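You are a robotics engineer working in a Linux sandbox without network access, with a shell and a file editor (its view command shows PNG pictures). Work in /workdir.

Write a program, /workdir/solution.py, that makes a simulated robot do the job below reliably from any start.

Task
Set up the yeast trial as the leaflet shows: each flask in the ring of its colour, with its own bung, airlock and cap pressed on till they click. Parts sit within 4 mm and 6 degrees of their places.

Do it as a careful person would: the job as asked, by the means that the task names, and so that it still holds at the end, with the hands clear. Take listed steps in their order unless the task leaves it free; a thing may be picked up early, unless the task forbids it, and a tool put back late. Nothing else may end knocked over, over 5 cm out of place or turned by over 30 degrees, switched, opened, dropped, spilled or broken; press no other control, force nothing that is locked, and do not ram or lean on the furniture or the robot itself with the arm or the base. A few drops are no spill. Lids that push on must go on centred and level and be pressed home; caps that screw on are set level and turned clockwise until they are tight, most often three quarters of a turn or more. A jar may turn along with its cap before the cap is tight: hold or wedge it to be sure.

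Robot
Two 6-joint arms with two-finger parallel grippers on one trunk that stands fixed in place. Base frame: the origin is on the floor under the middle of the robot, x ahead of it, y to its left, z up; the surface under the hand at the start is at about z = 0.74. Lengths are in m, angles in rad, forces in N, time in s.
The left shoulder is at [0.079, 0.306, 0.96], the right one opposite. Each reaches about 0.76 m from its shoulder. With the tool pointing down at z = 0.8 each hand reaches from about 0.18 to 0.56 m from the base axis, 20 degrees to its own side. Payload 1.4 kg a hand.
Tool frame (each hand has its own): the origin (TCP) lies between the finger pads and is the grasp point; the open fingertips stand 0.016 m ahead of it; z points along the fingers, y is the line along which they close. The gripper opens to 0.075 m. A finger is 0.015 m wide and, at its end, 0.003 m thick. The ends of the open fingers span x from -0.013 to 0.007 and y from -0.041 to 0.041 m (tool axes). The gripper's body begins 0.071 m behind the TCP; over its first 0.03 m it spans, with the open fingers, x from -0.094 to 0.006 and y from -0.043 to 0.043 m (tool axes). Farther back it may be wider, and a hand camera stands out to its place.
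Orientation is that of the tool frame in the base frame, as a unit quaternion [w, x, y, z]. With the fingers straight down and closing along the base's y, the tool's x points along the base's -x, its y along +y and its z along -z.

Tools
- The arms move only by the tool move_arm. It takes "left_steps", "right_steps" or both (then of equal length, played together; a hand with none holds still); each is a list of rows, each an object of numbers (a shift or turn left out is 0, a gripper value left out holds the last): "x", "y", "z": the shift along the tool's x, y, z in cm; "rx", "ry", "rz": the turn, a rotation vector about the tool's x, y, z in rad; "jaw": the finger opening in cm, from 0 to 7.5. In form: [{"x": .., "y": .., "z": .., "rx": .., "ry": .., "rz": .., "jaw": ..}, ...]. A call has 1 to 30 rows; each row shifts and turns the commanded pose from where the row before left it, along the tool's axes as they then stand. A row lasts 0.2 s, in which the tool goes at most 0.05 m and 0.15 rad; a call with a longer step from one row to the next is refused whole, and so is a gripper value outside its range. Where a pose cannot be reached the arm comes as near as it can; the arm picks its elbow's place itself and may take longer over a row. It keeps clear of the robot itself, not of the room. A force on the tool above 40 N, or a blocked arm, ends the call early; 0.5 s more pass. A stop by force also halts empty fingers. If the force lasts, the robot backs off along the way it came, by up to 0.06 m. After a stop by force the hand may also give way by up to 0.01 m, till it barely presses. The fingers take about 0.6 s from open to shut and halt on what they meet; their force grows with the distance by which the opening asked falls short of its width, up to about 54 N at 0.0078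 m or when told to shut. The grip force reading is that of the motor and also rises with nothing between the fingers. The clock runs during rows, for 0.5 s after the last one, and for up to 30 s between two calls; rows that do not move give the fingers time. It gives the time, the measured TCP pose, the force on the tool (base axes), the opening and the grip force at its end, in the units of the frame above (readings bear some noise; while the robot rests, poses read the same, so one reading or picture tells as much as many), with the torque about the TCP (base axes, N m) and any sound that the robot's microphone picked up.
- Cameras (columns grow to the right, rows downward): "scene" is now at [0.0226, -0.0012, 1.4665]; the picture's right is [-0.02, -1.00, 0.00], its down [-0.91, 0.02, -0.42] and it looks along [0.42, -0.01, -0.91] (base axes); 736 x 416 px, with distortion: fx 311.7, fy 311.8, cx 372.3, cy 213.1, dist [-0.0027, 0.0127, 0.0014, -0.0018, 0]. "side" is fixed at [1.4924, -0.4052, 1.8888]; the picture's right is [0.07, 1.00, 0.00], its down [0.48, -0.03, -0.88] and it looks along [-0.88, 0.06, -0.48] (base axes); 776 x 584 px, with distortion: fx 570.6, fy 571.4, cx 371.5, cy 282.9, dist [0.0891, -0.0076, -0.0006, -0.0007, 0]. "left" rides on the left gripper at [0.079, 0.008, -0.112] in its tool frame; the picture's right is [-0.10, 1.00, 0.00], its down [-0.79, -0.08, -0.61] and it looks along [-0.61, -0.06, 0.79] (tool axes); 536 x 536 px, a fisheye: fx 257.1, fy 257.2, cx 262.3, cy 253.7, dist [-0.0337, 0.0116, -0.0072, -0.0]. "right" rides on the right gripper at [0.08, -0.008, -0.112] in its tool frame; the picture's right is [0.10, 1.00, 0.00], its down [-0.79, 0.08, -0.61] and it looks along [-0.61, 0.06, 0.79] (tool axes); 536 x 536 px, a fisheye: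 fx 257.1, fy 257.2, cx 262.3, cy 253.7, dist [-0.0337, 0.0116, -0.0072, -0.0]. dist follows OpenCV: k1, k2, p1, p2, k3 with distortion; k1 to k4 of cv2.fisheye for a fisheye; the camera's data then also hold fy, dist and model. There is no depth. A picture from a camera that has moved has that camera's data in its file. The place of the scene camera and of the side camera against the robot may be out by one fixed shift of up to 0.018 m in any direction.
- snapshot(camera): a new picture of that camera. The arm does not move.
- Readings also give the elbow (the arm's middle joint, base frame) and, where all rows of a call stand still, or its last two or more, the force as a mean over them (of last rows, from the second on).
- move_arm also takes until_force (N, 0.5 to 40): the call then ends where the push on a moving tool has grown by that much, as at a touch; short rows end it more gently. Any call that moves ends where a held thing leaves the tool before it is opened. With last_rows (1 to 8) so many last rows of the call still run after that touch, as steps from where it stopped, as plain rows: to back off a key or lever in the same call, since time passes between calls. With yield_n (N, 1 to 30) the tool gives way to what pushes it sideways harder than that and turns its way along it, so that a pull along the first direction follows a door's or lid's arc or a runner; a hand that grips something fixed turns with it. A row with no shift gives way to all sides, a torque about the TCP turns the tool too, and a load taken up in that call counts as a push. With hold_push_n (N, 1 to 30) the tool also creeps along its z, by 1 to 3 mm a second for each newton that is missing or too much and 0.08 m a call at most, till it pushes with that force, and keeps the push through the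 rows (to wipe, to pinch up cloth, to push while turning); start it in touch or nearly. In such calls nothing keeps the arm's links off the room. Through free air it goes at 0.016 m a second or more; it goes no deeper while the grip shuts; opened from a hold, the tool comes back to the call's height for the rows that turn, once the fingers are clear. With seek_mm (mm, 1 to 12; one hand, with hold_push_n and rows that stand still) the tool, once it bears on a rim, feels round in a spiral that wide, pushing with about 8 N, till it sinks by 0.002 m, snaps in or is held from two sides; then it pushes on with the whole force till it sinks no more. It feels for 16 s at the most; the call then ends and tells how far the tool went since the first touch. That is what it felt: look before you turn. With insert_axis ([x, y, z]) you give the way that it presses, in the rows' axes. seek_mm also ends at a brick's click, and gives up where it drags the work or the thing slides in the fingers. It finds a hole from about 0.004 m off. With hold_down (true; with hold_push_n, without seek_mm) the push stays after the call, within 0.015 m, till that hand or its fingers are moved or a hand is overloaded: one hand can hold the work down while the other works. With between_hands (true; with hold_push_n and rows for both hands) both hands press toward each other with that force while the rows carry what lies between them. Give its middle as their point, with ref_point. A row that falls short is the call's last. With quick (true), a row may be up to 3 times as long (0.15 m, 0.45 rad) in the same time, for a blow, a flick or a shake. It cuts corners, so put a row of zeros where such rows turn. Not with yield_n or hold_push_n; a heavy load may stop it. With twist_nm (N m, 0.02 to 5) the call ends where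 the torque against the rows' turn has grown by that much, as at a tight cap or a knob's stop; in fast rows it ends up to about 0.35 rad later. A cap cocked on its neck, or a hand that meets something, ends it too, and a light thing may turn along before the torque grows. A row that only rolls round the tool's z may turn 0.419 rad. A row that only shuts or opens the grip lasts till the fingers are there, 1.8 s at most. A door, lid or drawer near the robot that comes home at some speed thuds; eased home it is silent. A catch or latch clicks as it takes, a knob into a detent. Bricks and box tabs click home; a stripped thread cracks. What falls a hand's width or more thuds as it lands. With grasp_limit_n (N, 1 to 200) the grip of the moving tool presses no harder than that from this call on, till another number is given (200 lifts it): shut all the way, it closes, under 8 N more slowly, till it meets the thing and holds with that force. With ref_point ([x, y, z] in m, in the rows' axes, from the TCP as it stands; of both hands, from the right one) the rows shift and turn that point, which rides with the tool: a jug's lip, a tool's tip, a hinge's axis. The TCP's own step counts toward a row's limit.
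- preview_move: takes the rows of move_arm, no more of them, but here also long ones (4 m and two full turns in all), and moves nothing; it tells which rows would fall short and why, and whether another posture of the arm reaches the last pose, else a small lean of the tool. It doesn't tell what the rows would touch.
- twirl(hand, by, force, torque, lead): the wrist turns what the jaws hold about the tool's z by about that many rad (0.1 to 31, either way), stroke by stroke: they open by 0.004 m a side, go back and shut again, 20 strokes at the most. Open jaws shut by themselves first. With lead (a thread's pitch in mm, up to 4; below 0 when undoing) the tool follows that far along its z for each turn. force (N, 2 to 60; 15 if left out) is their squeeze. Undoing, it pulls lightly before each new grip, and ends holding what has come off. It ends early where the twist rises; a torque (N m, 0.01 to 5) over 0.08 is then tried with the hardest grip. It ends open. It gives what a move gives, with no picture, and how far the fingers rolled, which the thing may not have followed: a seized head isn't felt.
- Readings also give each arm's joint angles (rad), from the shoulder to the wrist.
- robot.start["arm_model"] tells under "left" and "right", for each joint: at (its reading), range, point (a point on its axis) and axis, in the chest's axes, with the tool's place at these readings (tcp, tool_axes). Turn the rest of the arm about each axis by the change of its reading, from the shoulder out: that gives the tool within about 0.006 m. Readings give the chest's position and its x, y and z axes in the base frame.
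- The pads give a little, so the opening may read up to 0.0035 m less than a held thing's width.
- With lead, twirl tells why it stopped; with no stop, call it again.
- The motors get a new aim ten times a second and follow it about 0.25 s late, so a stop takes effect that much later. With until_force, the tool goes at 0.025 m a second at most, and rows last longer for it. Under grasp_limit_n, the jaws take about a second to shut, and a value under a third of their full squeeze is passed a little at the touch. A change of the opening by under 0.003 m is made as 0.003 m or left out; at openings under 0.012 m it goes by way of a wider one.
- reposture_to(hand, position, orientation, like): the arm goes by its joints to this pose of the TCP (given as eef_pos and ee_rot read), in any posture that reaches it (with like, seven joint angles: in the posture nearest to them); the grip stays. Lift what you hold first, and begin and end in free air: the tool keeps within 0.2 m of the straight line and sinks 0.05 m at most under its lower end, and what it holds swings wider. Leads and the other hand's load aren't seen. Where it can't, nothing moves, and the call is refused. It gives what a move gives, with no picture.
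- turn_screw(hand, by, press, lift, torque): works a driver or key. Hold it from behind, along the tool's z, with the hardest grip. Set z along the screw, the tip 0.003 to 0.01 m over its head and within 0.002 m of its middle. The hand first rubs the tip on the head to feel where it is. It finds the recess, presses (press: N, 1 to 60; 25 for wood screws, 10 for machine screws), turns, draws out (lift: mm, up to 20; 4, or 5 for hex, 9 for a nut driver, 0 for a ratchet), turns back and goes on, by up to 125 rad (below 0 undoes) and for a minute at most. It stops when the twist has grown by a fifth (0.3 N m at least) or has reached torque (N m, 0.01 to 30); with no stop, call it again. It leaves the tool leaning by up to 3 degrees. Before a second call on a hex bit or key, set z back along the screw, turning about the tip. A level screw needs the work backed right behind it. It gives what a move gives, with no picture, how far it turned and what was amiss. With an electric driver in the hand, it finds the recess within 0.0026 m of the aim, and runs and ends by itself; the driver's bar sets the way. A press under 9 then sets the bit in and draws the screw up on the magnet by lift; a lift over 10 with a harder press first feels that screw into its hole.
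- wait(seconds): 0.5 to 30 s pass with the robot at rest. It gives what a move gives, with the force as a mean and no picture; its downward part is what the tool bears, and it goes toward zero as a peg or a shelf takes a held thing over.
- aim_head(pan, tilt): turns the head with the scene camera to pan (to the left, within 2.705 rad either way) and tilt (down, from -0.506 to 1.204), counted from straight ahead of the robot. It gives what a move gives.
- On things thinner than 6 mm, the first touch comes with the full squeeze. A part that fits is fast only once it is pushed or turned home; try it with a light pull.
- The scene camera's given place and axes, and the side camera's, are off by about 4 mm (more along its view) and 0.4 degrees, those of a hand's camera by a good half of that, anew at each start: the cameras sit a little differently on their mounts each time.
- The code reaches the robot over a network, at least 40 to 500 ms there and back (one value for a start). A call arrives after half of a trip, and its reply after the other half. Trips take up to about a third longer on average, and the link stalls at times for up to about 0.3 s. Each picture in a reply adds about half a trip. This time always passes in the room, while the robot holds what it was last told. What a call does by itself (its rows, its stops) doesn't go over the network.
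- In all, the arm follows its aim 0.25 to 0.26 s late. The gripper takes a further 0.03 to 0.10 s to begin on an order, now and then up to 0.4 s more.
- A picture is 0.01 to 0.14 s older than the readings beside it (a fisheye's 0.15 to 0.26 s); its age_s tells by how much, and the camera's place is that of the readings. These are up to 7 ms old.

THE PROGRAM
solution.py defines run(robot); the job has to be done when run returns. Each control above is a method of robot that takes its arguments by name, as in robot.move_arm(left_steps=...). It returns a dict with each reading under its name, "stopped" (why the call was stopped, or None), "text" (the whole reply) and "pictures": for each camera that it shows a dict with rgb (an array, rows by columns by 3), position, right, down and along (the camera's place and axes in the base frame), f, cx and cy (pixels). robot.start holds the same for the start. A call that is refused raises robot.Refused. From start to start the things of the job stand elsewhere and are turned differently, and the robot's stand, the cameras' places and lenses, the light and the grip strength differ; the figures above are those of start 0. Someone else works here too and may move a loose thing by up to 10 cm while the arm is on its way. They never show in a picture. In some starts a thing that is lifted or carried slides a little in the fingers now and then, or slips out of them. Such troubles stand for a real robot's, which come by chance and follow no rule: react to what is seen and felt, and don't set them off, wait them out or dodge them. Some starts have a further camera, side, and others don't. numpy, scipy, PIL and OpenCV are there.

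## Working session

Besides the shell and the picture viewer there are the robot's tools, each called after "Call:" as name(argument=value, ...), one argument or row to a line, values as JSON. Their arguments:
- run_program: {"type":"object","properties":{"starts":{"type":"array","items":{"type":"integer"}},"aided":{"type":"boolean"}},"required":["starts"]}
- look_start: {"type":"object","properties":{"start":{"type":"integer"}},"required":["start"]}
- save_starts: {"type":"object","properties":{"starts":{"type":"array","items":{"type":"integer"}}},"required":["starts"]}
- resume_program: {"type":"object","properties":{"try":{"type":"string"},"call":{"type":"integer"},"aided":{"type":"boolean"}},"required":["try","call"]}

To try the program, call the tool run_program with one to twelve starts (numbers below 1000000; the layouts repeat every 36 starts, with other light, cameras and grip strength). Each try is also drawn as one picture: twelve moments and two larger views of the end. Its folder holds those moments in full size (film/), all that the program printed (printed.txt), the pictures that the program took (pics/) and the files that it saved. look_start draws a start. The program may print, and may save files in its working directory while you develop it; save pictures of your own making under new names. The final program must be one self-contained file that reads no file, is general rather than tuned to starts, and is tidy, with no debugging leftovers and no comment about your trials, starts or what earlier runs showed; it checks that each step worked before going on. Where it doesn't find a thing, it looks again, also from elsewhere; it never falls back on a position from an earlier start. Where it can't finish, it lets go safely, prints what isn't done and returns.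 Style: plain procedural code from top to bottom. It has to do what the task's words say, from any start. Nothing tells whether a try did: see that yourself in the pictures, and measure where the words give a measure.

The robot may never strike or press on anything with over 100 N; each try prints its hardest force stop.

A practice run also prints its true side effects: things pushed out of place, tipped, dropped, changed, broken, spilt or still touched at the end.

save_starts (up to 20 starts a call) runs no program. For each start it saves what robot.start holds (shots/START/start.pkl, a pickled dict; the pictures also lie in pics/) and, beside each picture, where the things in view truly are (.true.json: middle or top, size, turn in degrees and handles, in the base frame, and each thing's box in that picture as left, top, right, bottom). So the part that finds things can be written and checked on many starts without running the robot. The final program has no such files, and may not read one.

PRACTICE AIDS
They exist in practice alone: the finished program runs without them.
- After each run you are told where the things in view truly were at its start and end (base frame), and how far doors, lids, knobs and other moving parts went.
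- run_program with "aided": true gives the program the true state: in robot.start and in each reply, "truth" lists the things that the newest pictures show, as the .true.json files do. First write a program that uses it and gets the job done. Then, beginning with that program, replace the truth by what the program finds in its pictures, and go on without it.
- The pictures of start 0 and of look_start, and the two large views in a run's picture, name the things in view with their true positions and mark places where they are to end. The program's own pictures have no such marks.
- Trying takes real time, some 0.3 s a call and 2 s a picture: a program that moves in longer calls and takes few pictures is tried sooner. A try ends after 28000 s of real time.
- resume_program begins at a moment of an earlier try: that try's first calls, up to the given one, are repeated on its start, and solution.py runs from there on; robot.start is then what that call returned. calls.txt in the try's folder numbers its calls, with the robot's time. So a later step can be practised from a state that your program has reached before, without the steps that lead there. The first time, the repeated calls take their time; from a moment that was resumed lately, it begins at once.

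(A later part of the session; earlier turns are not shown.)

```bash
cd /workdir; cat src/a_head.py src/b_kin.py src/c_filter.py
```

```text
"""Sets up the yeast trial: flasks into their rings, then bungs, airlocks and caps.

The hand cameras fit the outlines of the parts. One Kalman filter holds the parts' poses
and the errors of both arms, so every picture also calibrates the arm that took it.
"""
import itertools
import re

import cv2
import numpy as np
from scipy.sparse.csgraph import dijkstra
from scipy.spatial.transform import Rotation

HANDS = {"left": 1.0, "right": -1.0}
OTHER = {"left": "right", "right": "left"}
COLOURS = ("red", "yellow", "blue")
ORDER = ("flask", "bung", "airlock", "cap")
UP = np.array([0.0, 0.0, 1.0])
MM = 0.001
DEG = np.pi / 180

# Heights of the furniture, in the frame that the filter ties to the rings.
TABLE, BOARD, BOARD_RIM, PLATE, RING_LEVEL, RACK, SOCKET_TOP = 0.740, 0.749, 0.753, 0.753, 0.755, 0.756, 0.779
RING_PITCH, SOCKET_PITCH = 0.0912, 0.08
BOARD_HALF, LEAFLET_HALF, LEAFLET_LEAN = np.array([0.16, 0.135]), 0.21, 28 * DEG
AREA, CELL, FINE_CELL = (0.15, 0.9, -0.66, 0.72), 0.003, 0.002

# Coloured surface of each part as (radius, height) about its middle; of a flask, its neck band.
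PROFILE = {kind: np.array(points) * MM for kind, points in {
    "ring": [(42.8, -2.3), (42.9, 13.1), (38.6, 13.1), (37.7, 9.6), (37.7, -2.6)],
    "flask": [(17.5, 29.1), (17.5, 51.1)],
    "bung": [(0, -16), (12.2, -16), (13.9, 1.1), (17, 1.1), (16.7, 14.6), (0, 14.6)],
    "airlock": [(0, -42.7), (2.8, -42.7), (4.3, -40.2), (4.3, -18.8), (8.7, -18.8), (8.7, -15.2),
                (15.5, -6.2), (15.7, 42.4), (0, 42.4)],
    "cap": [(0, -8), (19.4, -8), (19.4, 7.4), (0, 7.4)],
}.items()}
SOLID = dict(PROFILE, flask=np.array([(0, -60), (36, -60), (36, -50), (18, 25), (19, 60), (0, 60)]) * MM,
             socket=np.array([(0, -25), (15, -25), (15, 0), (0, 0)]) * MM)
# Stacked cylinders (radius, bottom, top) that enclose each part.
BULK = {kind: np.array(rows) * MM for kind, rows in {
    "ring": [(43, -3, 14)],
    "flask": [(36, -60, -35), (32, -35, -15), (27, -15, 5), (22, 5, 25), (19, 25, 60)],
    "bung": [(13.5, -16, 0), (16.7, 0, 16)],
    "airlock": [(4, -43, -19), (11, -19, -11), (15.8, -11, 43)],
    "cap": [(19.5, -8, 8)],
}.items()}

# Height of each part's middle over that of the part under it once it is home, and how deep it goes in.
SEAT = dict(flask=0.0585, bung=0.0588, airlock=0.0342, cap=0.0393)
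DEPTH = dict(flask=0.016, bung=0.017, airlock=0.024, cap=0.012)
# Gripping: the width taken, the heights on the part down to which the fingers may reach, and the pads' middle.
WIDTH = dict(flask=0.037, bung=0.0334, airlock=0.032, cap=0.0395)
GRIP_FEET = dict(flask=[0.029], bung=[0.003], airlock=[0.004, 0.018], cap=[-0.0058, -0.002])
PINCH = np.array([-0.002, 0.0, 0.008])
SIDE_ROOM = (0.018, 0.008)
WEIGHT = dict(flask=2.4, bung=0.2, airlock=0.2, cap=0.05)
SQUEEZE = dict(flask=200, bung=15, airlock=30, cap=22)
# Pressing: the grip, the light push between pulses and their peaks (N), and the most that the arm may give (m per N).
PRESS_SQUEEZE, LIGHT_PUSH, PEAKS, MOST_GIVE = 34, 4, (10, 17, 20, 23, 26), 0.0095
OPEN, BACK_OFF, LIFT, DETOUR = 0.075, 0.05, 0.055, 1.5
# Tool poses for pictures from above: x, y to the arm's own side, heading and pitch in degrees.
SURVEY = [(0.25, 0.47, 35, 0), (0.33, 0.42, 0, 0), (0.44, 0.44, 10, 22), (0.45, 0.25, -10, 25), (0.38, 0.26, 30, 5),
          (0.26, 0.28, -15, 0), (0.25, 0.12, -60, 0), (0.36, 0.06, -15, 8), (0.44, 0.06, -25, 28)]
SURVEY_HEIGHT = 0.96
MOST_MOVES = 16
# How parts may be found: kind, height of the middle, and whether they stand (1), lie (0) or are upside down (-1).
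STANCES = {"high": [("flask", BOARD + 0.06, 1), ("airlock", SOCKET_TOP + 0.019, 1)],
           "low": [("cap", BOARD + 0.005, 1), ("bung", BOARD + 0.013, 1), ("bung", BOARD + 0.013, -1), ("bung", BOARD + 0.011, 0)]}

JOINT_LOW = np.array([-2.5, -1.5, 0.42, -1.53, 0.25, -2.05])
JOINT_HIGH = np.array([2.5, 2.05, 3.0, 1.53, 2.89, 2.05])
WRIST_TO_TCP = np.array([0.044, 0.0, 0.1663])
LEVEL_TOOL = np.array([[0.0, 0.0, 1.0], [0.0, 1.0, 0.0], [-1.0, 0.0, 0.0]])
WRIST_SAG = 0.65 * DEG
SHOULDER_BACKLASH = 0.12 * DEG
JOINT_DRAG = np.array([0.12, 0.3, 0.28, 0.17, 0.25, 0.22]) * DEG
STIFFNESS = np.array([80.0, 80.0, 80.0, 10.0, 10.0, 10.0])
REST = dict.fromkeys(HANDS, np.array([-0.8, -0.15, 1.95, 1.2, 1.57, 0.0]))

# Filter state of one arm: joint offsets, joint play, base shift, tool shift, tool turn.
ARM_SIGMA = np.r_[np.array([0.8, 0.6, 0.8, 2.5, 2.0, 2.5]) * DEG, np.array([0.08, 0.07, 0.1, 0.2, 0.15, 0.15]) * DEG,
                  np.full(3, 9 * MM), np.full(3, 3 * MM), np.full(3, 0.25 * DEG)]
ARM_SLOT = {"left": 0, "right": len(ARM_SIGMA)}


class Trouble(Exception):
    """A step did not work."""


# ---------------------------------------------------------------- geometry

def unit(v):
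    return v / (np.linalg.norm(v, axis=-1, keepdims=True) + 1e-12)


def spin(axis, angle):
    """Rotation matrices about the x (0), y (1) or z (2) axis."""
    angle = np.asarray(angle, float)
    i, j = (axis + 1) % 3, (axis + 2) % 3
    matrix = np.zeros(angle.shape + (3, 3))
    matrix[..., axis, axis] = 1
    matrix[..., i, i] = matrix[..., j, j] = np.cos(angle)
    matrix[..., j, i] = np.sin(angle)
    matrix[..., i, j] = -np.sin(angle)
    return matrix


def turn(vector):
    return Rotation.from_rotvec(vector).as_matrix()


def turn_between(start, end):
    """Rotation vector, in base axes, from one orientation to another."""
    return Rotation.from_matrix(end @ np.swapaxes(start, -1, -2)).as_rotvec()


def skew(v):
    return np.array([[0, -v[2], v[1]], [v[2], 0, -v[0]], [-v[1], v[0], 0]])


def frame_of(axis):
    """A frame with z along the axis; for a lying part its y is level."""
    y = unit(np.cross(UP, axis)) if abs(axis[2]) < 0.7 else unit(np.cross(axis, [1.0, 0, 0]))
    return np.c_[np.cross(y, axis), y, axis]


def tool_axes(heading, pitch):
    """Tool orientation with level jaws; pitch 0 points down, 90 degrees points along the heading."""
    return spin(2, heading) @ spin(1, np.pi / 2 - np.asarray(pitch)) @ LEVEL_TOOL


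# ---------------------------------------------------------------- arm kinematics

def shoulder(hand):
    return np.array([0.06, 0.3 * HANDS[hand], 0.96])


def chain(hand, q):
    """Nominal tool position and axes, and a point on and the axis of each joint."""
    side = HANDS[hand]
    base = spin(2, -side * q[..., 0])
    upper = base @ spin(1, q[..., 1])
    fore = upper @ spin(1, q[..., 2] - np.pi / 2)
    link = fore @ spin(1, q[..., 3])
    axes = link @ spin(2, side * (q[..., 4] - np.pi / 2)) @ spin(0, -side * q[..., 5]) @ LEVEL_TOOL
    top = shoulder(hand) + base @ [0.02, 0, 0]
    elbow = top + upper @ [0, 0, 0.264]
    bend = elbow + fore @ [0.245, 0, 0.06]
    wrist = bend + link @ [0.074, 0, 0]
    points = np.stack([shoulder(hand) + 0 * top, top, elbow, bend, wrist, wrist], -2)
    across = base[..., 1]
    hinges = np.stack([-side * base[..., 2], across, across, across, side * link[..., 2], -side * axes[..., 2]], -2)
    return wrist + axes @ WRIST_TO_TCP, axes, points, hinges


def arm_errors(w, hand):
    x = w["x"][ARM_SLOT[hand]:]
    return x[0:6] + x[6:12], x[12:15], x[15:18], turn(x[18:21])


def sag(q):
    return WRIST_SAG * np.sin(q[..., 1:4].sum(-1, keepdims=True)) * np.eye(6)[3]


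def true_chain(w, hand, q):
    """As chain(), for joint readings, with the estimated errors of the arm."""
    offsets, base_shift, tool_shift, tool_turn = arm_errors(w, hand)
    p, axes, points, hinges = chain(hand, q + offsets + sag(q))
    return p + base_shift + axes @ tool_shift, axes @ tool_turn, points + base_shift, hinges


def solve_joints(w, hand, p, axes):
    """Joint readings that truly put the tool there, and their distance from the limits (rad)."""
    side = HANDS[hand]
    offsets, base_shift, tool_shift, tool_turn = arm_errors(w, hand)
    axes = axes @ tool_turn.T
    wrist = p - axes @ (WRIST_TO_TCP + tool_shift) - base_shift - shoulder(hand)
    heading = np.arctan2(wrist[..., 1], wrist[..., 0])
    m = spin(2, -heading) @ axes @ LEVEL_TOOL.T
    dip = np.arctan2(m[..., 0, 0], m[..., 2, 0]) - np.pi / 2
    dip = np.where(dip < -np.pi / 2, dip + 2 * np.pi, dip)
    out = np.hypot(wrist[..., 0], wrist[..., 1]) - 0.02 - 0.074 * np.cos(dip)
    high = wrist[..., 2] + 0.074 * np.sin(dip)
    a, b = 0.264, np.hypot(0.245, 0.06)
    bend = np.arccos(np.clip((out ** 2 + high ** 2 - a * a - b * b) / (2 * a * b), -1, 1))
    lean = np.arctan2(out, high) - np.arctan2(b * np.sin(bend), a + b * np.cos(bend))
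    elbow = bend + np.arctan2(0.06, 0.245)
    q = np.stack([-side * heading, lean, elbow, dip - lean - elbow + np.pi / 2,
                  np.pi / 2 + side * np.arcsin(np.clip(m[..., 1, 0], -1, 1)),
                  side * np.arctan2(m[..., 1, 2], m[..., 1, 1])], -1) - offsets
    q = q - sag(q)
    return q, np.minimum(q - JOINT_LOW, JOINT_HIGH - q).min(-1)


def take_reading(w, reply):
    """Notes a reply's joint angles (refined by the finer TCP reading), openings and clicks."""
    w["reply"] = reply
    w["clicks"] += any(line.startswith("heard") and ("snap" in line or "click" in line) for line in reply["text"].splitlines())
    for hand in HANDS:
        q = np.array(reply[hand + "_joint angles"])[[0, 1, 3, 4, 5, 6]]
        p, _, points, hinges = chain(hand, q)
        lever = np.cross(hinges, p - points).T
        q = q + lever.T @ np.linalg.solve(lever @ lever.T + 0.01 * np.eye(3), reply[hand + "_eef_pos"] - p)
        moved = q[0] - w["read"].get(hand, q)[0]
        w["lash"][hand] = np.clip(w["lash"].get(hand, 0) - moved, -SHOULDER_BACKLASH, SHOULDER_BACKLASH)
        w["read"][hand] = q
        w["q"][hand] = q + w["lash"][hand] * np.eye(6)[0]
        w["gap"][hand] = reply[hand + "_opening"]


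def tool_pose(w, hand):
    return true_chain(w, hand, w["q"][hand])[:2]


# ---------------------------------------------------------------- the filter

def new_world(robot):
    count = 2 * len(ARM_SIGMA) + 6 * len(PROFILE) * len(COLOURS)
    w = dict(robot=robot, x=np.zeros(count), cov=np.zeros((count, count)), things={}, read={}, lash={}, q={},
             gap={}, aim={}, drag={}, seen_at={}, mount={}, boards=[], sockets=[], rack=[], blocks=[], clicks=0,
             rng=np.random.default_rng(0))
    for n, (kind, colour) in enumerate(itertools.product(PROFILE, COLOURS)):
        w["things"][kind, colour] = dict(kind=kind, colour=colour, slot=2 * len(ARM_SIGMA) + 6 * n,
                                         known=False, hand=None, placed=False, home=False, doubted=False, failures=0)
    take_reading(w, robot.start)
    for hand in HANDS:
        picture = robot.start["pictures"][hand]
        p, axes = chain(hand, w["q"][hand])[:2]
        camera = Rotation.from_matrix(np.c_[picture["right"], picture["down"], picture["along"]]).as_matrix()
        w["mount"][hand] = (picture["position"] - p) @ axes, axes.T @ camera
        w["aim"][hand], w["drag"][hand] = w["read"][hand], np.zeros(6)
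        reset_block(w, ARM_SLOT[hand], np.diag(ARM_SIGMA ** 2))
    return w


def reset_block(w, slot, cov):
    block = slice(slot, slot + len(cov))
    w["cov"][block] = 0
    w["cov"][:, block] = 0
    w["cov"][block, block] = cov


def spread(axis, shift, tilt):
    """Covariance of a part's middle and axis."""
    cov = np.zeros((6, 6))
    cov[:3, :3] = np.diag(np.ones(3) * shift) ** 2
    cov[3:, 3:] = tilt ** 2 * (np.eye(3) - np.outer(axis, axis))
    return cov


def set_thing(w, thing, p, axis, shift, tilt):
    """Starts a part's estimate anew; that of a held part is in the tool frame."""
    w["x"][thing["slot"]:thing["slot"] + 6] = np.r_[p, axis]
    reset_block(w, thing["slot"], spread(axis, shift, tilt))
    thing["known"] = True


def loosen(w, thing, shift, tilt):
    block = slice(thing["slot"], thing["slot"] + 6)
    w["cov"][block, block] += spread(stored_pose(w, thing)[1], shift, tilt)


def stored_pose(w, thing):
    x = w["x"][thing["slot"]:thing["slot"] + 6]
    return x[:3].copy(), unit(x[3:])


def pose_of(w, thing, q=None):
    """Middle and axis of a part in the base frame."""
    p, axis = stored_pose(w, thing)
    if not thing["hand"]:
        return p, axis
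    tool, axes = true_chain(w, thing["hand"], (q or w["q"])[thing["hand"]])[:2]
    return tool + axes @ p, axes @ axis


def among(thing, things):
    return any(thing is other for other in things)


def known_things(w):
    return [thing for thing in w["things"].values() if thing["known"]]


def arm_twist(w, hand, q):
    """How the hand turns and shifts (about the origin) with the filter's state."""
    p, axes, points, hinges = true_chain(w, hand, q)
    joints = np.r_[hinges.T, np.cross(points, hinges).T]
    zero = np.zeros((3, 3))
    block = np.c_[joints, joints, np.r_[zero, np.eye(3)], np.r_[zero, axes], np.r_[axes, skew(p) @ axes]]
    twist = np.zeros((6, len(w["x"])))
    twist[:, ARM_SLOT[hand]:ARM_SLOT[hand] + len(ARM_SIGMA)] = block
    return twist


def pose_twist(p, axis):
    """How a part turns and shifts (about the origin) with its middle and axis."""
    return np.block([[np.zeros((3, 3)), skew(axis)], [np.eye(3), skew(p) @ skew(axis)]])


def relative_twist(w, view, thing):
    """How a part moves against a view's camera with the filter's state."""
    twist = -arm_twist(w, view["hand"], view["q"][view["hand"]])
    own = pose_twist(*pose_of(w, thing, view["q"]))
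    if thing["hand"]:
        q = view["q"][thing["hand"]]
        twist += arm_twist(w, thing["hand"], q)
        own = own @ np.kron(np.eye(2), true_chain(w, thing["hand"], q)[1])
    twist[:, thing["slot"]:thing["slot"] + 6] = own
    return twist


def renew_play(w, q):
    """The joints' play changes as far as the arms have moved since the last picture."""
    for hand in HANDS:
        moved = np.abs(q[hand] - w["seen_at"].get(hand, q[hand]))
        keep = np.exp(-(moved + 0.3 * moved.max()) / 0.15)
        block = slice(ARM_SLOT[hand] + 6, ARM_SLOT[hand] + 12)
        w["x"][block] *= keep
        w["cov"][block] *= keep[:, None]
        w["cov"][:, block] *= keep
        w["cov"][block, block] += np.diag((1 - keep ** 2) * ARM_SIGMA[6:12] ** 2)
        w["seen_at"][hand] = q[hand]


def posterior(cov, information):
    merged = np.linalg.solve(np.eye(len(cov)) + cov @ information, cov)
    return (merged + merged.T) / 2


def constrain(w, rows, miss, sigma):
    """A plain Kalman update."""
    gain = w["cov"] @ rows.T @ np.linalg.inv(rows @ w["cov"] @ rows.T + np.diag(np.ones(len(rows)) * sigma) ** 2)
    w["x"] += gain @ miss
    w["cov"] -= gain @ rows @ w["cov"]
    w["cov"] = (w["cov"] + w["cov"].T) / 2


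def state_rows(w, thing):
    return np.eye(len(w["x"]))[thing["slot"]:thing["slot"] + 6]


def edge_terms(edges, shift, reach):
    """Normal equations of one outline, robustly weighted, with a common bias of its edges left free."""
    rows = np.c_[edges["rows"], np.ones(len(edges["rows"]))][edges["found"]]
    offsets = edges["offset"][edges["found"]]
    miss = offsets - rows[:, :6] @ shift
    weight = min(1.0, 16 / len(rows)) / 0.4 ** 2 / (1 + (miss / (0.3 * reach)) ** 2)
    h, b = (rows.T * weight) @ rows, (rows.T * weight) @ offsets
    gain = h[:6, 6] / (h[6, 6] + 1 / 0.25 ** 2)
    return h[:6, :6] - np.outer(gain, h[6, :6]), b[:6] - gain * b[6]


def agreement(edges):
    """Share of an outline's visible points that lie on an edge of its colour."""
    return np.mean(edges["found"] & (np.abs(edges["offset"]) < 1.2))


def observe(w, view):
    """Updates the filter from one picture; returns (visible points, agreement) by part."""
    renew_play(w, view["q"])
    prior = w["x"].copy()
    set_camera(w, view)
    reaches = {}
    for thing in known_things(w):
        line = pose_of(w, thing, view["q"])[0] - view["eye"]
        distance = np.linalg.norm(line)
        if distance < (0.6 if thing["kind"] == "ring" else 0.48) and line @ view["axes"][:, 2] > 0.35 * distance:
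            twist = relative_twist(w, view, thing)
            ends = view["eye"] + line + np.outer([-0.03, 0.03], pose_of(w, thing, view["q"])[1])
            doubt = max(np.trace(m @ w["cov"] @ m.T) for m in [skew(line / distance) @ np.c_[-skew(end), np.eye(3)] @ twist for end in ends])
            reaches[thing["kind"], thing["colour"]] = np.clip(2.5 * np.sqrt(doubt) * view["picture"]["f"] / distance, 2, 14)
    fits, information = {}, np.zeros_like(w["cov"])
    rounds = 3 + int(np.log(max(reaches.values(), default=2) / 2) / np.log(1.6))
    for n in range(rounds):
        scene = scene_of(w, view)
        terms = []
        for key, first in reaches.items():
            reach = max(2, round(first / 1.6 ** n))
            edges = find_edges(view, scene[key], scene.values(), reach)
            fits[key] = (len(edges["offset"]), agreement(edges)) if edges else (0, 0.0)
            if edges and edges["found"].sum() >= 6 and (fits[key][1] if n == rounds - 1 else edges["found"].mean()) > 0.35:
                terms.append((edges, relative_twist(w, view, w["things"][key]), reach))
        step = np.zeros_like(prior)
        for _ in range(3):
            information, pull = np.zeros_like(w["cov"]), np.zeros_like(prior)
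            for edges, twist, reach in terms:
                h, b = edge_terms(edges, twist @ step, reach)
                information += twist.T @ h @ twist
                pull += twist.T @ b
            step = prior - w["x"] + posterior(w["cov"], information) @ (pull + information @ (w["x"] - prior))
        w["x"] += step
        set_camera(w, view)
    w["cov"] = posterior(w["cov"], information)
    return fits
```

```bash
cd /workdir; cat src/d_pic.py src/e_move.py
```

```text
# ---------------------------------------------------------------- pictures

def project(picture, points):
    """Pixels of points given in the fisheye camera's axes."""
    radius = np.hypot(points[..., 0], points[..., 1])
    angle = np.arctan2(radius, points[..., 2])
    scale = angle * np.polyval(np.r_[picture["dist"][3::-1], 1], angle ** 2) / np.maximum(radius, 1e-12)
    return points[..., :2] * scale[..., None] * [picture["f"], picture["fy"]] + [picture["cx"], picture["cy"]]


def pixels_of(view, points):
    return project(view["picture"], (points - view["eye"]) @ view["axes"])


def pixel_slopes(view, points):
    """Change of the pixels with the points."""
    here = pixels_of(view, points)
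    return np.stack([pixels_of(view, points + step) - here for step in np.eye(3) * 1e-5], -1) / 1e-5


def sample(image, pixels, mode=cv2.INTER_LINEAR):
    pixels = pixels.astype(np.float32)
    if pixels.ndim == 2:
        return sample(image, pixels[None], mode)[0]
    return cv2.remap(image, pixels[..., 0], pixels[..., 1], mode)


def tints(rgb):
    """For each colour, how much each pixel looks like it (0 to 1); blue in shade looks nearly black."""
    level = np.log(cv2.GaussianBlur(rgb.astype(np.float32), (0, 0), 0.6) + 8)
    a, b = level[..., 0] - level[..., 1], level[..., 1] - level[..., 2]
    dark = np.clip(4.8 - level[..., 0], 0, 1)
    lead = dict(red=a - np.maximum(b, 0), yellow=b - 1.3 * np.maximum(a, 0) - 0.05, blue=0.4 * dark - a - b)
    return {colour: np.tanh(np.maximum(value, 0) / 0.7) for colour, value in lead.items()}


def take_view(w, hand):
    picture = w["robot"].snapshot(camera=hand)["pictures"][hand]
    view = dict(hand=hand, picture=picture, tint=tints(picture["rgb"]), q=dict(w["q"]), gap=dict(w["gap"]))
    set_camera(w, view)
    view["robot"] = robot_depth(w, view)
    return view


def set_camera(w, view):
    p, axes = true_chain(w, view["hand"], view["q"][view["hand"]])[:2]
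    position, camera = w["mount"][view["hand"]]
    view["eye"], view["axes"] = p + axes @ position, axes @ camera


def scene_of(w, view):
    """Kind, colour, middle and frame of every known part when the view was taken."""
    scene = {("socket", n): ("socket", n, p, np.eye(3)) for n, p in enumerate(w["sockets"])}
    for thing in known_things(w):
        p, axis = pose_of(w, thing, view["q"])
        scene[thing["kind"], thing["colour"]] = (thing["kind"], thing["colour"], p, frame_of(axis))
    return scene


def hand_planes(gap):
    """The fingers and the body of a gripper as sets of half spaces n.p <= d in the tool frame."""
    fingers = [[(1, 0, 0, 7.5), (0, 0, 1, 17), (0, 0, -1, 72), (-1, 0, 0.95, 27), (0, -side, 0, 0.7 - gap / 2 / MM),
                (0, side, 0.27, gap / 2 / MM + 8.5)] for side in (1, -1)]
    body = [(1, 0, 0, 8), (-1, 0, 0, 96), (0, 1, 0, 56), (0, -1, 0, 56), (0, 0, 1, -61), (0, 0, -1, 115)]
    return np.array(fingers + [body]) * [1, 1, 1, MM]


def robot_depth(w, view):
    """Distance at which the robot itself blocks each pixel; zero outside the lens's circle."""
    picture = view["picture"]
    height, width = picture["rgb"].shape[:2]
    x, y = np.meshgrid((np.arange(0.5, width, 2) - picture["cx"]) / picture["f"],
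                       (np.arange(0.5, height, 2) - picture["cy"]) / picture["fy"])
    radius = angle = np.hypot(x, y) + 1e-9
    for _ in range(3):
        angle = radius / np.polyval(np.r_[picture["dist"][3::-1], 1], angle ** 2)
    rays = np.stack([x * np.sin(angle) / radius, y * np.sin(angle) / radius, np.cos(angle)], -1) @ view["axes"].T
    rays = rays.reshape(-1, 3).T.astype(np.float32)
    depth = np.where(radius.ravel() < 0.98, 9.0, 0.0).astype(np.float32)
    for hand in HANDS:
        p, axes = true_chain(w, hand, view["q"][hand])[:2]
        for planes in hand_planes(view["gap"][hand]):
            normals = (planes[:, :3] @ axes.T).astype(np.float32)
            slope = normals @ rays + np.float32(1e-9)
            crossing = (planes[:, 3] - normals @ (view["eye"] - p)).astype(np.float32)[:, None] / slope
            enter, leave = np.where(slope < 0, crossing, 0).max(0), np.where(slope > 0, crossing, 9).min(0)
            depth = np.where(enter < leave, np.minimum(depth, enter), depth)
    far = OTHER[view["hand"]]
    centres, radii = robot_balls(w, far, view["q"][far][None], view["gap"][far])
    for centre, size in zip(centres[0, HAND_BALLS:] - view["eye"], radii[HAND_BALLS:]):
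        along = centre.astype(np.float32) @ rays
        depth = np.where((along > 0) & (centre @ centre - along ** 2 < size ** 2), np.minimum(depth, along - size), depth)
    depth = cv2.resize(depth.reshape(x.shape).astype(np.float32), (width, height), interpolation=cv2.INTER_NEAREST)
    return cv2.erode(depth, np.ones((5, 5)))


def outline(profile, eye, spacing):
    """Points on the border of a turned part's visible surface, with tangents and outward directions."""
    away, facing = np.hypot(eye[0], eye[1]), np.arctan2(eye[1], eye[0])
    lengths = np.linalg.norm(np.diff(profile, axis=0), axis=1)
    slopes = np.diff(profile, axis=0) / lengths[:, None]
    normals = slopes[:, ::-1] * [1, -1]
    rows = [np.zeros((0, 8))]
    for i, (r, z) in enumerate(profile):
        count = int(np.clip(2 * np.pi * r / spacing, 8, 90)) if r else 0
        angles = (np.arange(count) + 0.5) * 2 * np.pi / max(count, 1)
        below, above = [normals[j, 0] * (away * np.cos(angles) - r) + normals[j, 1] * (eye[2] - z) > 0
                        if 0 <= j < len(normals) else np.zeros(count, bool) for j in (i - 1, i)]
        for j, chosen, sign in ((i - 1, below & ~above, 1), (i, above & ~below, -1)):
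            if chosen.any():
                rows.append(np.c_[angles[chosen], np.tile([r, z, 0, 1, 0, *(sign * slopes[j])], (chosen.sum(), 1))])
    for start, end, length, slope, normal in zip(profile, profile[1:], lengths, slopes, normals):
        count = int(min(length / spacing, 24))
        lead = normal[0] * start[0] - normal[1] * (eye[2] - start[1])
        if count and normal[0] > 0.1 and abs(lead) < normal[0] * away:
            points = start + np.outer((np.arange(count) + 0.5) / count, end - start)
            for angle in np.array([1, -1]) * np.arccos(lead / (normal[0] * away)):
                rows.append(np.c_[np.full(count, angle), points, np.tile([slope[0], 0, slope[1], *normal], (count, 1))])
    angle, r, z, radial, around, axial, out_r, out_z = np.vstack(rows).T
    c, s = np.cos(angle + facing), np.sin(angle + facing)
    return (np.c_[r * c, r * s, z], np.c_[radial * c - around * s, radial * s + around * c, axial],
            np.c_[out_r * c, out_r * s, out_z])


def ray_hits(item, eye, rays):
    """Distance along each ray at which it is inside a part; infinite where it misses."""
    kind, _, p, frame = item
    profile, eye, rays = SOLID[kind], (eye - p) @ frame, rays @ frame
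    rising = np.diff(profile[:, 1]) > 0
    low, high = profile[:-1][rising], profile[1:][rising]
    taper = (high[:, 0] - low[:, 0]) / (high[:, 1] - low[:, 1])
    climb = rays[:, 2:] + 1e-12
    t0, t1 = (low[:, 1] - eye[2]) / climb, (high[:, 1] - eye[2]) / climb
    near, far = np.maximum(np.minimum(t0, t1), 0), np.maximum(t0, t1)
    start = low[:, 0] + taper * (eye[2] - low[:, 1])
    level = (rays[:, :2] ** 2).sum(1, keepdims=True)
    drift = rays[:, :2] @ eye[:2, None]
    best = np.clip((start * taper * climb - drift) / np.maximum(level - (taper * climb) ** 2, 1e-9), near, far)
    t = np.stack([near, best, far])
    square = (level * t + 2 * drift) * t + eye[:2] @ eye[:2]
    inside = (square < (start + taper * climb * t) ** 2).any(0) & (square.max(0) > profile[-1, 0] ** 2) & (far > near)
    return np.where(inside, best, np.inf).min(1)


def find_edges(view, item, scene, reach):
    """For the visible points of a part's outline, the offsets (pixels) of the nearest edges of its colour."""
    kind, colour, p, frame = item
    eye, focal = view["eye"], view["picture"]["f"]
    points, tangents, outward = [v @ frame.T for v in outline(PROFILE[kind], (eye - p) @ frame, 2.5 * np.linalg.norm(eye - p) / focal)]
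    points = points + p
    distance = np.linalg.norm(points - eye, axis=1)
    rays = unit(points - eye)
    normals = unit(np.cross(rays, tangents))
    normals *= np.sign((normals * outward).sum(1))[:, None]
    beside = rays + normals * 1.5 / focal
    pixels = pixels_of(view, points)
    if not len(points):
        return None
    visible = sample(view["robot"], pixels, cv2.INTER_NEAREST) > distance + 0.004
    if kind == "flask":
        facing = -(rays * unit(points - p - np.outer((points - p) @ frame[:, 2], frame[:, 2]))).sum(1)
        visible &= np.where(np.abs(tangents @ frame[:, 2]) > 0.5, np.abs(rays @ frame[:, 2]) < 0.75, facing > 0.3)
    else:
        visible &= np.isinf(ray_hits(item, eye, beside))
    for other in scene:
        if other[:2] != item[:2] and np.linalg.norm(np.cross(rays, other[2] - eye), axis=1).min() < 0.072:
            hit = ray_hits(other, eye, beside)
            visible &= np.isinf(hit) if other[1] == colour and other[0] != "flask" else hit > distance + 0.02 * (other[1] == colour and kind == "bung")
    if visible.sum() < 6:
        return None
    points, pixels, normals, rays = points[visible], pixels[visible], normals[visible], rays[visible]
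    slopes = pixel_slopes(view, points)
    across = unit(np.einsum("nij,nj->ni", slopes, np.cross(normals, rays))[:, ::-1] * [1, -1])
    gradient = np.einsum("ni,nij->nj", across, slopes)
    sign = np.sign((gradient * normals).sum(1))[:, None]
    offset, found = search_edges(view, colour, pixels, across * sign, reach)
    return dict(rows=np.c_[np.cross(points, gradient), gradient] * sign, offset=offset, found=found, pixels=pixels)


def search_edges(view, colour, pixels, across, reach):
    """Looks along each normal for where the colour ends, then for the steepest change there."""
    steps = np.arange(-2 * reach - 8, 2 * reach + 9) / 2
    line = pixels[:, None] + steps[:, None] * across[:, None]
    total = np.cumsum(sample(view["tint"][colour], line), 1)
    inner = np.arange(8, len(steps) - 8)
    drop = (total[:, inner - 1] - total[:, inner - 6] - total[:, inner + 5] + total[:, inner]) / 5
    rows = np.arange(len(pixels))[:, None]
    best = np.argmax(drop * np.exp(-0.5 * (steps[inner] / reach) ** 2), 1)[:, None]
    window = sample(view["picture"]["rgb"], line, cv2.INTER_CUBIC)[rows, inner[best] + np.arange(-7, 8)].astype(float)
    contrast = window[:, 10:13].mean(1) - window[:, 2:5].mean(1)
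    change = np.einsum("nkc,nc->nk", window[:, 2:] - window[:, :-2], unit(contrast))
    peak = np.argmax(change[:, 3:-3], 1)[:, None] + 3
    weight = np.maximum(change[rows, peak + np.arange(-3, 4)] - 0.4 * change[rows, peak], 0)
    fine = peak[:, 0] - 6 + weight @ np.arange(-3, 4) / (weight.sum(1) + 1e-6)
    return steps[inner[best[:, 0]]] + fine / 2, (drop[rows, best][:, 0] > 0.1) & (np.linalg.norm(contrast, axis=1) > 12)


def calibrate_mount(w, hand, views):
    """Corrects the camera's place on the hand by where it sees the open fingertips."""
    lines = [((6, 3.2, 10), (6, 8.7, -10), (0, 1, 0)), ((-12, 1.1, 13), (-25, 1.1, 0), (0, -1, 0)),
             ((3, 0.3, 16), (-8, 0.3, 16), (0, -1, 0)), ((6, 1.0, 14.8), (6, 1.6, 14.8), (0, 0, 1))]
    position, camera = w["mount"][hand]
    local = dict(picture=views[0]["picture"], eye=position, axes=camera)
    steps = np.arange(-11, 11.1, 0.5)
    rows, offsets = [], []
    for side, (start, end, outward) in itertools.product((1, -1), lines):
        points = (np.linspace(start, end, 8) * MM + [0, views[0]["gap"][hand] / 2, 0]) * [1, side, 1]
        pixels, slope = pixels_of(local, points), pixel_slopes(local, points[4:5])[0]
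        across = unit((pixels[-1] - pixels[0])[::-1] * [1, -1])
        across *= np.sign(across @ slope @ (np.array(outward) * [1, side, 1]))
        readings = []
        for view in views:
            level = sample(view["picture"]["rgb"][..., 0].astype(np.float32), pixels[:, None] + steps[:, None] * across)
            rise = np.gradient(level.mean(0))
            weight = np.maximum(rise - rise.max() / 2, 0) * (np.abs(steps - steps[np.argmax(rise)]) < 2.5)
            if rise.max() > 6:
                readings.append(weight @ steps / weight.sum())
        if readings:
            rows.append(across @ slope)
            offsets.append(np.median(readings))
    if len(rows) >= 6:
        rows = np.array(rows)
        shift = np.linalg.solve(rows.T @ rows + np.eye(3) * (0.6 / (2.5 * MM)) ** 2, rows.T @ offsets)
        w["mount"][hand] = position - shift, camera


# ---------------------------------------------------------------- room and motion

def finger_balls():
    """Balls (x, y, z, radius) that fill the +y finger of a shut gripper."""
    balls = []
    for z in (14.4, 11, 7, 2, -5, -14, -26, -40, -56):
        radius, back = 1.5 + (16 - z) / 8, -11 - (16 - z) * 0.92
        balls += [(x, radius, z, radius) for x in np.linspace(6.5 - radius, back + radius, 4)]
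    return np.array(balls) * MM


FINGER = finger_balls()
PALM = np.array([(x, y, -76, 9) for x in (-88, -58, -29, 0) for y in (-48, -16, 16, 48)]
                + [(x, y, -94, 24) for x in (-75, -15) for y in (-33, 33)] + [(15, 0, -122, 14), (45, 0, -128, 14)]) * MM
WRIST = np.array([(-46, 0, z, 34) for z in (-115, -145, -175, -200)] + [(84, 0, -123, 23), (-110, 0, -170, 38)]) * MM
HAND_BALLS = 2 * len(FINGER) + len(PALM)


def robot_balls(w, hand, q, gap):
    """Centres (for each row of joint angles) and radii of balls that fill an arm."""
    finger = FINGER + [0, gap / 2, 0, 0]
    balls = np.vstack([finger, finger * [1, -1, 1, 1], PALM, WRIST])
    p, axes, joints, _ = true_chain(w, hand, q)
    share = np.linspace(0, 1, 5)[:, None]
    links = [joints[:, i, None] * (1 - share) + joints[:, i + 1, None] * share for i in (1, 2)]
    centres = np.concatenate([p[:, None] + balls[:, :3] @ np.swapaxes(axes, 1, 2), links[0][:, 2:], links[1][:, 1:]], 1)
    return centres, np.r_[balls[:, 3], np.full(7, 0.05)]


def box(low, high, origin=np.zeros(3), frame=np.eye(3)):
    return origin + frame @ np.add(low, high) / 2, frame, np.subtract(high, low) / 2, False


def drum(p, axis, radius, bottom, top):
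    return p + axis * (bottom + top) / 2, frame_of(axis), np.array([radius, radius, (top - bottom) / 2]), True


def solids_of(w, hand=None, without=()):
    """Everything that a hand has to keep off, as boxes and cylinders."""
    solids = list(w["blocks"])
    rings = [pose_of(w, thing)[0] for thing in known_things(w) if thing["kind"] == "ring"]
    if rings:
        along = rings[2] - rings[0]
        solids.append(box((-0.142, -0.057, -0.03), (0.142, 0.057, PLATE - RING_LEVEL), rings[1], spin(2, np.arctan2(along[1], along[0]))))
    for thing in known_things(w):
        if not among(thing, without) and (not hand or thing["hand"] != hand):
            solids += [drum(*pose_of(w, thing), *row) for row in BULK[thing["kind"]]]
    if hand:
        centres, radii = robot_balls(w, OTHER[hand], w["q"][OTHER[hand]][None], w["gap"][OTHER[hand]])
        kept = []
        for centre, radius in list(zip(centres[0], radii + 0.025))[::-1]:
            if all(np.linalg.norm(centre - other) + radius > size + 0.015 for other, size in kept):
                kept.append((centre, radius))
        solids += [drum(centre, UP, 0.9 * radius, -0.9 * radius, 0.9 * radius) for centre, radius in kept]
    return solids


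def clearance(centres, radii, solids):
    """For each row of balls, the least distance to the solids (up to 4 cm)."""
    room = np.full(len(centres), 0.04)
    if not len(centres):
        return room
    low, high = centres.min(0) - radii[:, None] - 0.04, centres.max(0) + radii[:, None] + 0.04
    for middle, frame, half, is_round in solids:
        extent = np.abs(frame) @ half
        near = ((low < middle + extent) & (high > middle - extent)).all(1)
        if near.any():
            local = np.abs((centres[:, near] - middle) @ frame)
            if is_round:
                local[..., 0] = local[..., 1] = np.hypot(local[..., 0], local[..., 1])
            beyond = (local - half)[..., int(is_round):]
            distance = np.linalg.norm(np.maximum(beyond, 0), axis=-1) + np.minimum(beyond.max(-1), 0)
            room = np.minimum(room, (distance - radii[near]).min(1))
    return room


def held_by(w, hand):
    return next((thing for thing in known_things(w) if thing["hand"] == hand), None)


def part_balls(kind, p, axis):
    """Balls along a part's axis that about fill it."""
    rows = [(z, r) for r, bottom, top in BULK[kind] for z in np.linspace(bottom + min(r, top - bottom) / 2, top - min(r, top - bottom) / 2, 2)]
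    heights, radii = np.array(rows).T
    return p[..., None, :] + heights[:, None] * axis[..., None, :], radii


def room_along(w, hand, q, solids):
    """Clearance of an arm and its load at each row of joint angles; negative where a flask would lean."""
    room = clearance(*robot_balls(w, hand, q, w["gap"][hand]), solids)
    load = held_by(w, hand)
    if load:
        p, axis = pose_of(w, load, {hand: q})
        room = np.minimum(room, clearance(*part_balls(load["kind"], p, axis), solids))
        if load["kind"] == "flask":
            room[axis[:, 2] < min(np.cos(14 * DEG), pose_of(w, load)[1][2] - 0.01)] = -1
    return room


def send(w, hand, aims, jaw=None, **options):
    """Commands the joint angles row by row; tells whether all rows ran as asked."""
    before = w["aim"][hand] - w["read"][hand]
    for first in range(0, len(aims), 30):
        chunk = np.vstack([w["aim"][hand], aims[first:first + 30]])
        p, axes = chain(hand, chunk)[:2]
        steps = np.c_[np.einsum("nij,ni->nj", axes[:-1], np.diff(p, axis=0)) * 100,
                      np.einsum("nij,ni->nj", axes[:-1], turn_between(axes[:-1], axes[1:]))]
        rows = [dict(zip(("x", "y", "z", "rx", "ry", "rz"), step.tolist())) for step in steps]
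        if jaw is not None:
            rows[0]["jaw"] = 100 * float(np.clip(jaw, 0, 0.075))
        try:
            reply = w["robot"].move_arm(**{hand + "_steps": rows}, **options)
        except w["robot"].Refused:
            return False
        take_reading(w, reply)
        short = re.search(r"row (\d+):.*short by ([\d.]+) m", reply["text"])
        if reply["stopped"] or short:
            w["aim"][hand], w["drag"][hand] = w["read"][hand], np.zeros(6)
            if short and not reply["stopped"]:
                row = int(short[1])
                left = min(1.0, (float(short[2]) + MM) / (np.linalg.norm(p[row] - p[row - 1]) + MM))
                w["aim"][hand] = chunk[row] + left * (chunk[row - 1] - chunk[row])
            return False
        w["aim"][hand] = chunk[-1]
    w["drag"][hand] = np.clip(w["drag"][hand] + w["aim"][hand] - w["read"][hand] - before, -JOINT_DRAG, JOINT_DRAG)
    return True


def follow(w, hand, joints, pace, jaw=None, **options):
    """Moves along densely given joint angles at about pace (m) a row, leading each joint by its friction."""
    p, axes = chain(hand, joints)[:2]
    effort = np.max([np.linalg.norm(np.diff(p, axis=0), axis=1) / pace,
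                     np.linalg.norm(turn_between(axes[:-1], axes[1:]), axis=1) / np.minimum(0.115, 6 * pace),
                     np.abs(np.diff(joints, axis=0)).max(1) / 0.14], 0)
    done = np.r_[0, np.cumsum(effort + 1e-9)]
    weights = np.ones(int(done[-1]) + 2)
    weights[[0, -1]] = 0.5
    marks = np.cumsum(weights) / weights.sum() * done[-1]
    aims = np.stack([np.interp(marks, done, column) for column in joints.T], 1)
    last = joints[-1] - joints[max(0, np.searchsorted(done, done[-1] - 2) - 1)]
    urge = np.clip(last / (0.06 * DEG), -1, 1)
    extra = np.abs(urge) * (np.sign(urge) * 0.8 * JOINT_DRAG - w["drag"][hand])
    aims += w["aim"][hand] - w["q"][hand] + extra * np.minimum(1, np.arange(1, len(aims) + 1) / 2)[:, None]
    return send(w, hand, aims, jaw, **options)


def straight_joints(w, hand, p, axes):
    """Joint angles along the straight line from the tool's present pose, and their least margin."""
    here, now = tool_pose(w, hand)
    share = np.linspace(0, 1, 12)[:, None]
    joints, margin = solve_joints(w, hand, here + share * (p - here), turn(share * turn_between(now, axes)) @ now)
    return joints + w["q"][hand] - joints[0], margin[1:].min()


def glide(w, hand, p, axes, pace=0.012, jaw=None, **options):
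    """Takes the tool straight to a pose; tells whether it went without a stop."""
    joints, margin = straight_joints(w, hand, p, axes)
    if margin < -0.04:
        raise Trouble("a straight move is out of reach")
    return follow(w, hand, joints, pace, jaw, **options)


def settle(w, hand, p, axes, tolerance=0.6 * MM):
    """Works off what the soft joints leave of a move."""
    for _ in range(4):
        here, now = tool_pose(w, hand)
        if np.linalg.norm(p - here) < tolerance and np.linalg.norm(turn_between(now, axes)) < 15 * tolerance:
            return
        glide(w, hand, p, axes, 0.006)


def levers(w, hand, q, point):
    """How a point that rides with the hand moves with each joint."""
    points, hinges = true_chain(w, hand, q)[2:]
    return np.cross(hinges, point - points)


def strain(w, hand, q, point):
    """How far the soft joints' aims must lie from their angles to push down on a point with 1 N."""
    return -levers(w, hand, q, point)[..., 2] / STIFFNESS


def give(w, hand, q, point):
    """How far that strain takes the commanded pose from the point."""
    return np.linalg.norm((strain(w, hand, q, point)[..., None] * levers(w, hand, q, point)).sum(-2), axis=-1)


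def shift_aim(w, hand, aim):
    """Eases the joints' aims to new values while the hand bears on something."""
    rows, drag = 2 + int(np.abs(aim - w["aim"][hand]).max() / (1.2 * DEG)), w["drag"][hand]
    done = send(w, hand, np.linspace(w["aim"][hand], aim, rows + 1)[1:])
    w["drag"][hand] = drag * done
    return done


def relax(w, hand):
    """Takes all strain off the joints, so that the hand does not spring when it lets go."""
    shift_aim(w, hand, w["read"][hand])
    w["drag"][hand] = np.zeros(6)


def set_jaw(w, hand, gap, **options):
    send(w, hand, np.tile(w["aim"][hand], (4, 1)), gap, **options)


def joint_line(start, end):
    return np.linspace(start, end, 3 + int(np.abs(end - start).max() / 0.03))


def waypoints(w, hand, ends):
    """Postures above and around both ends of a way."""
    count = 40
    p, axes = [np.repeat(v, count, 0) for v in true_chain(w, hand, ends)[:2]]
    wide = np.tile(np.clip(np.arange(count) - 9, 0, 20) / 20, len(ends))
    swing, twist, pull, lift = w["rng"].uniform([-1, -1, 0, 0.03], [1, 1, 0.3, 0.27], (len(p), 4)).T
    out = np.einsum("nij,nj->ni", spin(2, swing * wide), p - shoulder(hand))
    out[:, :2] *= 1 - pull[:, None] * np.minimum(1, 0.3 + wide)[:, None]
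    axes = spin(2, (swing + twist) * wide) @ axes
    joints, margin = solve_joints(w, hand, shoulder(hand) + out + lift[:, None] * UP, axes)
    return joints[margin > 0.03]


def plan_way(w, hand, goal):
    """Joint angles of a free way to the goal, with the clearance at each; None if there is none."""
    solids = solids_of(w, hand)
    ends = np.array([w["q"][hand], goal])
    end_points, end_room = chain(hand, ends)[0], room_along(w, hand, ends, solids)
    extra = np.vstack([waypoints(w, hand, ends), REST[hand]])
    nodes = np.vstack([ends, extra[room_along(w, hand, extra, solids) > 0.02]])
    lengths = np.linalg.norm((nodes[:, None] - nodes) * [1, 1, 0.8, 0.4, 0.4, 0.3], axis=2) + 0.15
    rooms = {}
    for _ in range(150):
        came_from = dijkstra(lengths, indices=1, return_predecessors=True)[1]
        if came_from[0] < 0:
            break
        route = [0]
        while route[-1] != 1:
            route.append(came_from[route[-1]])
        legs = list(zip(route, route[1:]))
        for a, b in legs:
            if (a, b) not in rooms:
                line = joint_line(nodes[a], nodes[b])
                rooms[a, b] = room_along(w, hand, line, solids)
                away = np.linalg.norm(chain(hand, line)[0][:, None] - end_points, axis=2)
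                if (rooms[a, b] < np.minimum(0.022, (end_room - 0.002 + 0.12 * away).min(1))).any():
                    lengths[a, b] = lengths[b, a] = np.inf
                    break
        else:
            return (np.vstack([joint_line(nodes[a], nodes[b]) for a, b in legs]), np.concatenate([rooms[leg] for leg in legs]))
    return None


def travel(w, hand, goal, jaw=None):
    """Takes an arm to a posture, around everything known."""
    load = held_by(w, hand)
    for _ in range(3):
        way = plan_way(w, hand, goal)
        if way:
            pace = np.clip(way[1][1:], 0.008, 0.026 if load and load["kind"] == "flask" else 0.04)
            if follow(w, hand, way[0], pace, jaw):
                return
            if load:
                raise Trouble("the %(colour)s %(kind)s was not carried all the way" % load)
    raise Trouble("no free way for the %s arm" % hand)
```

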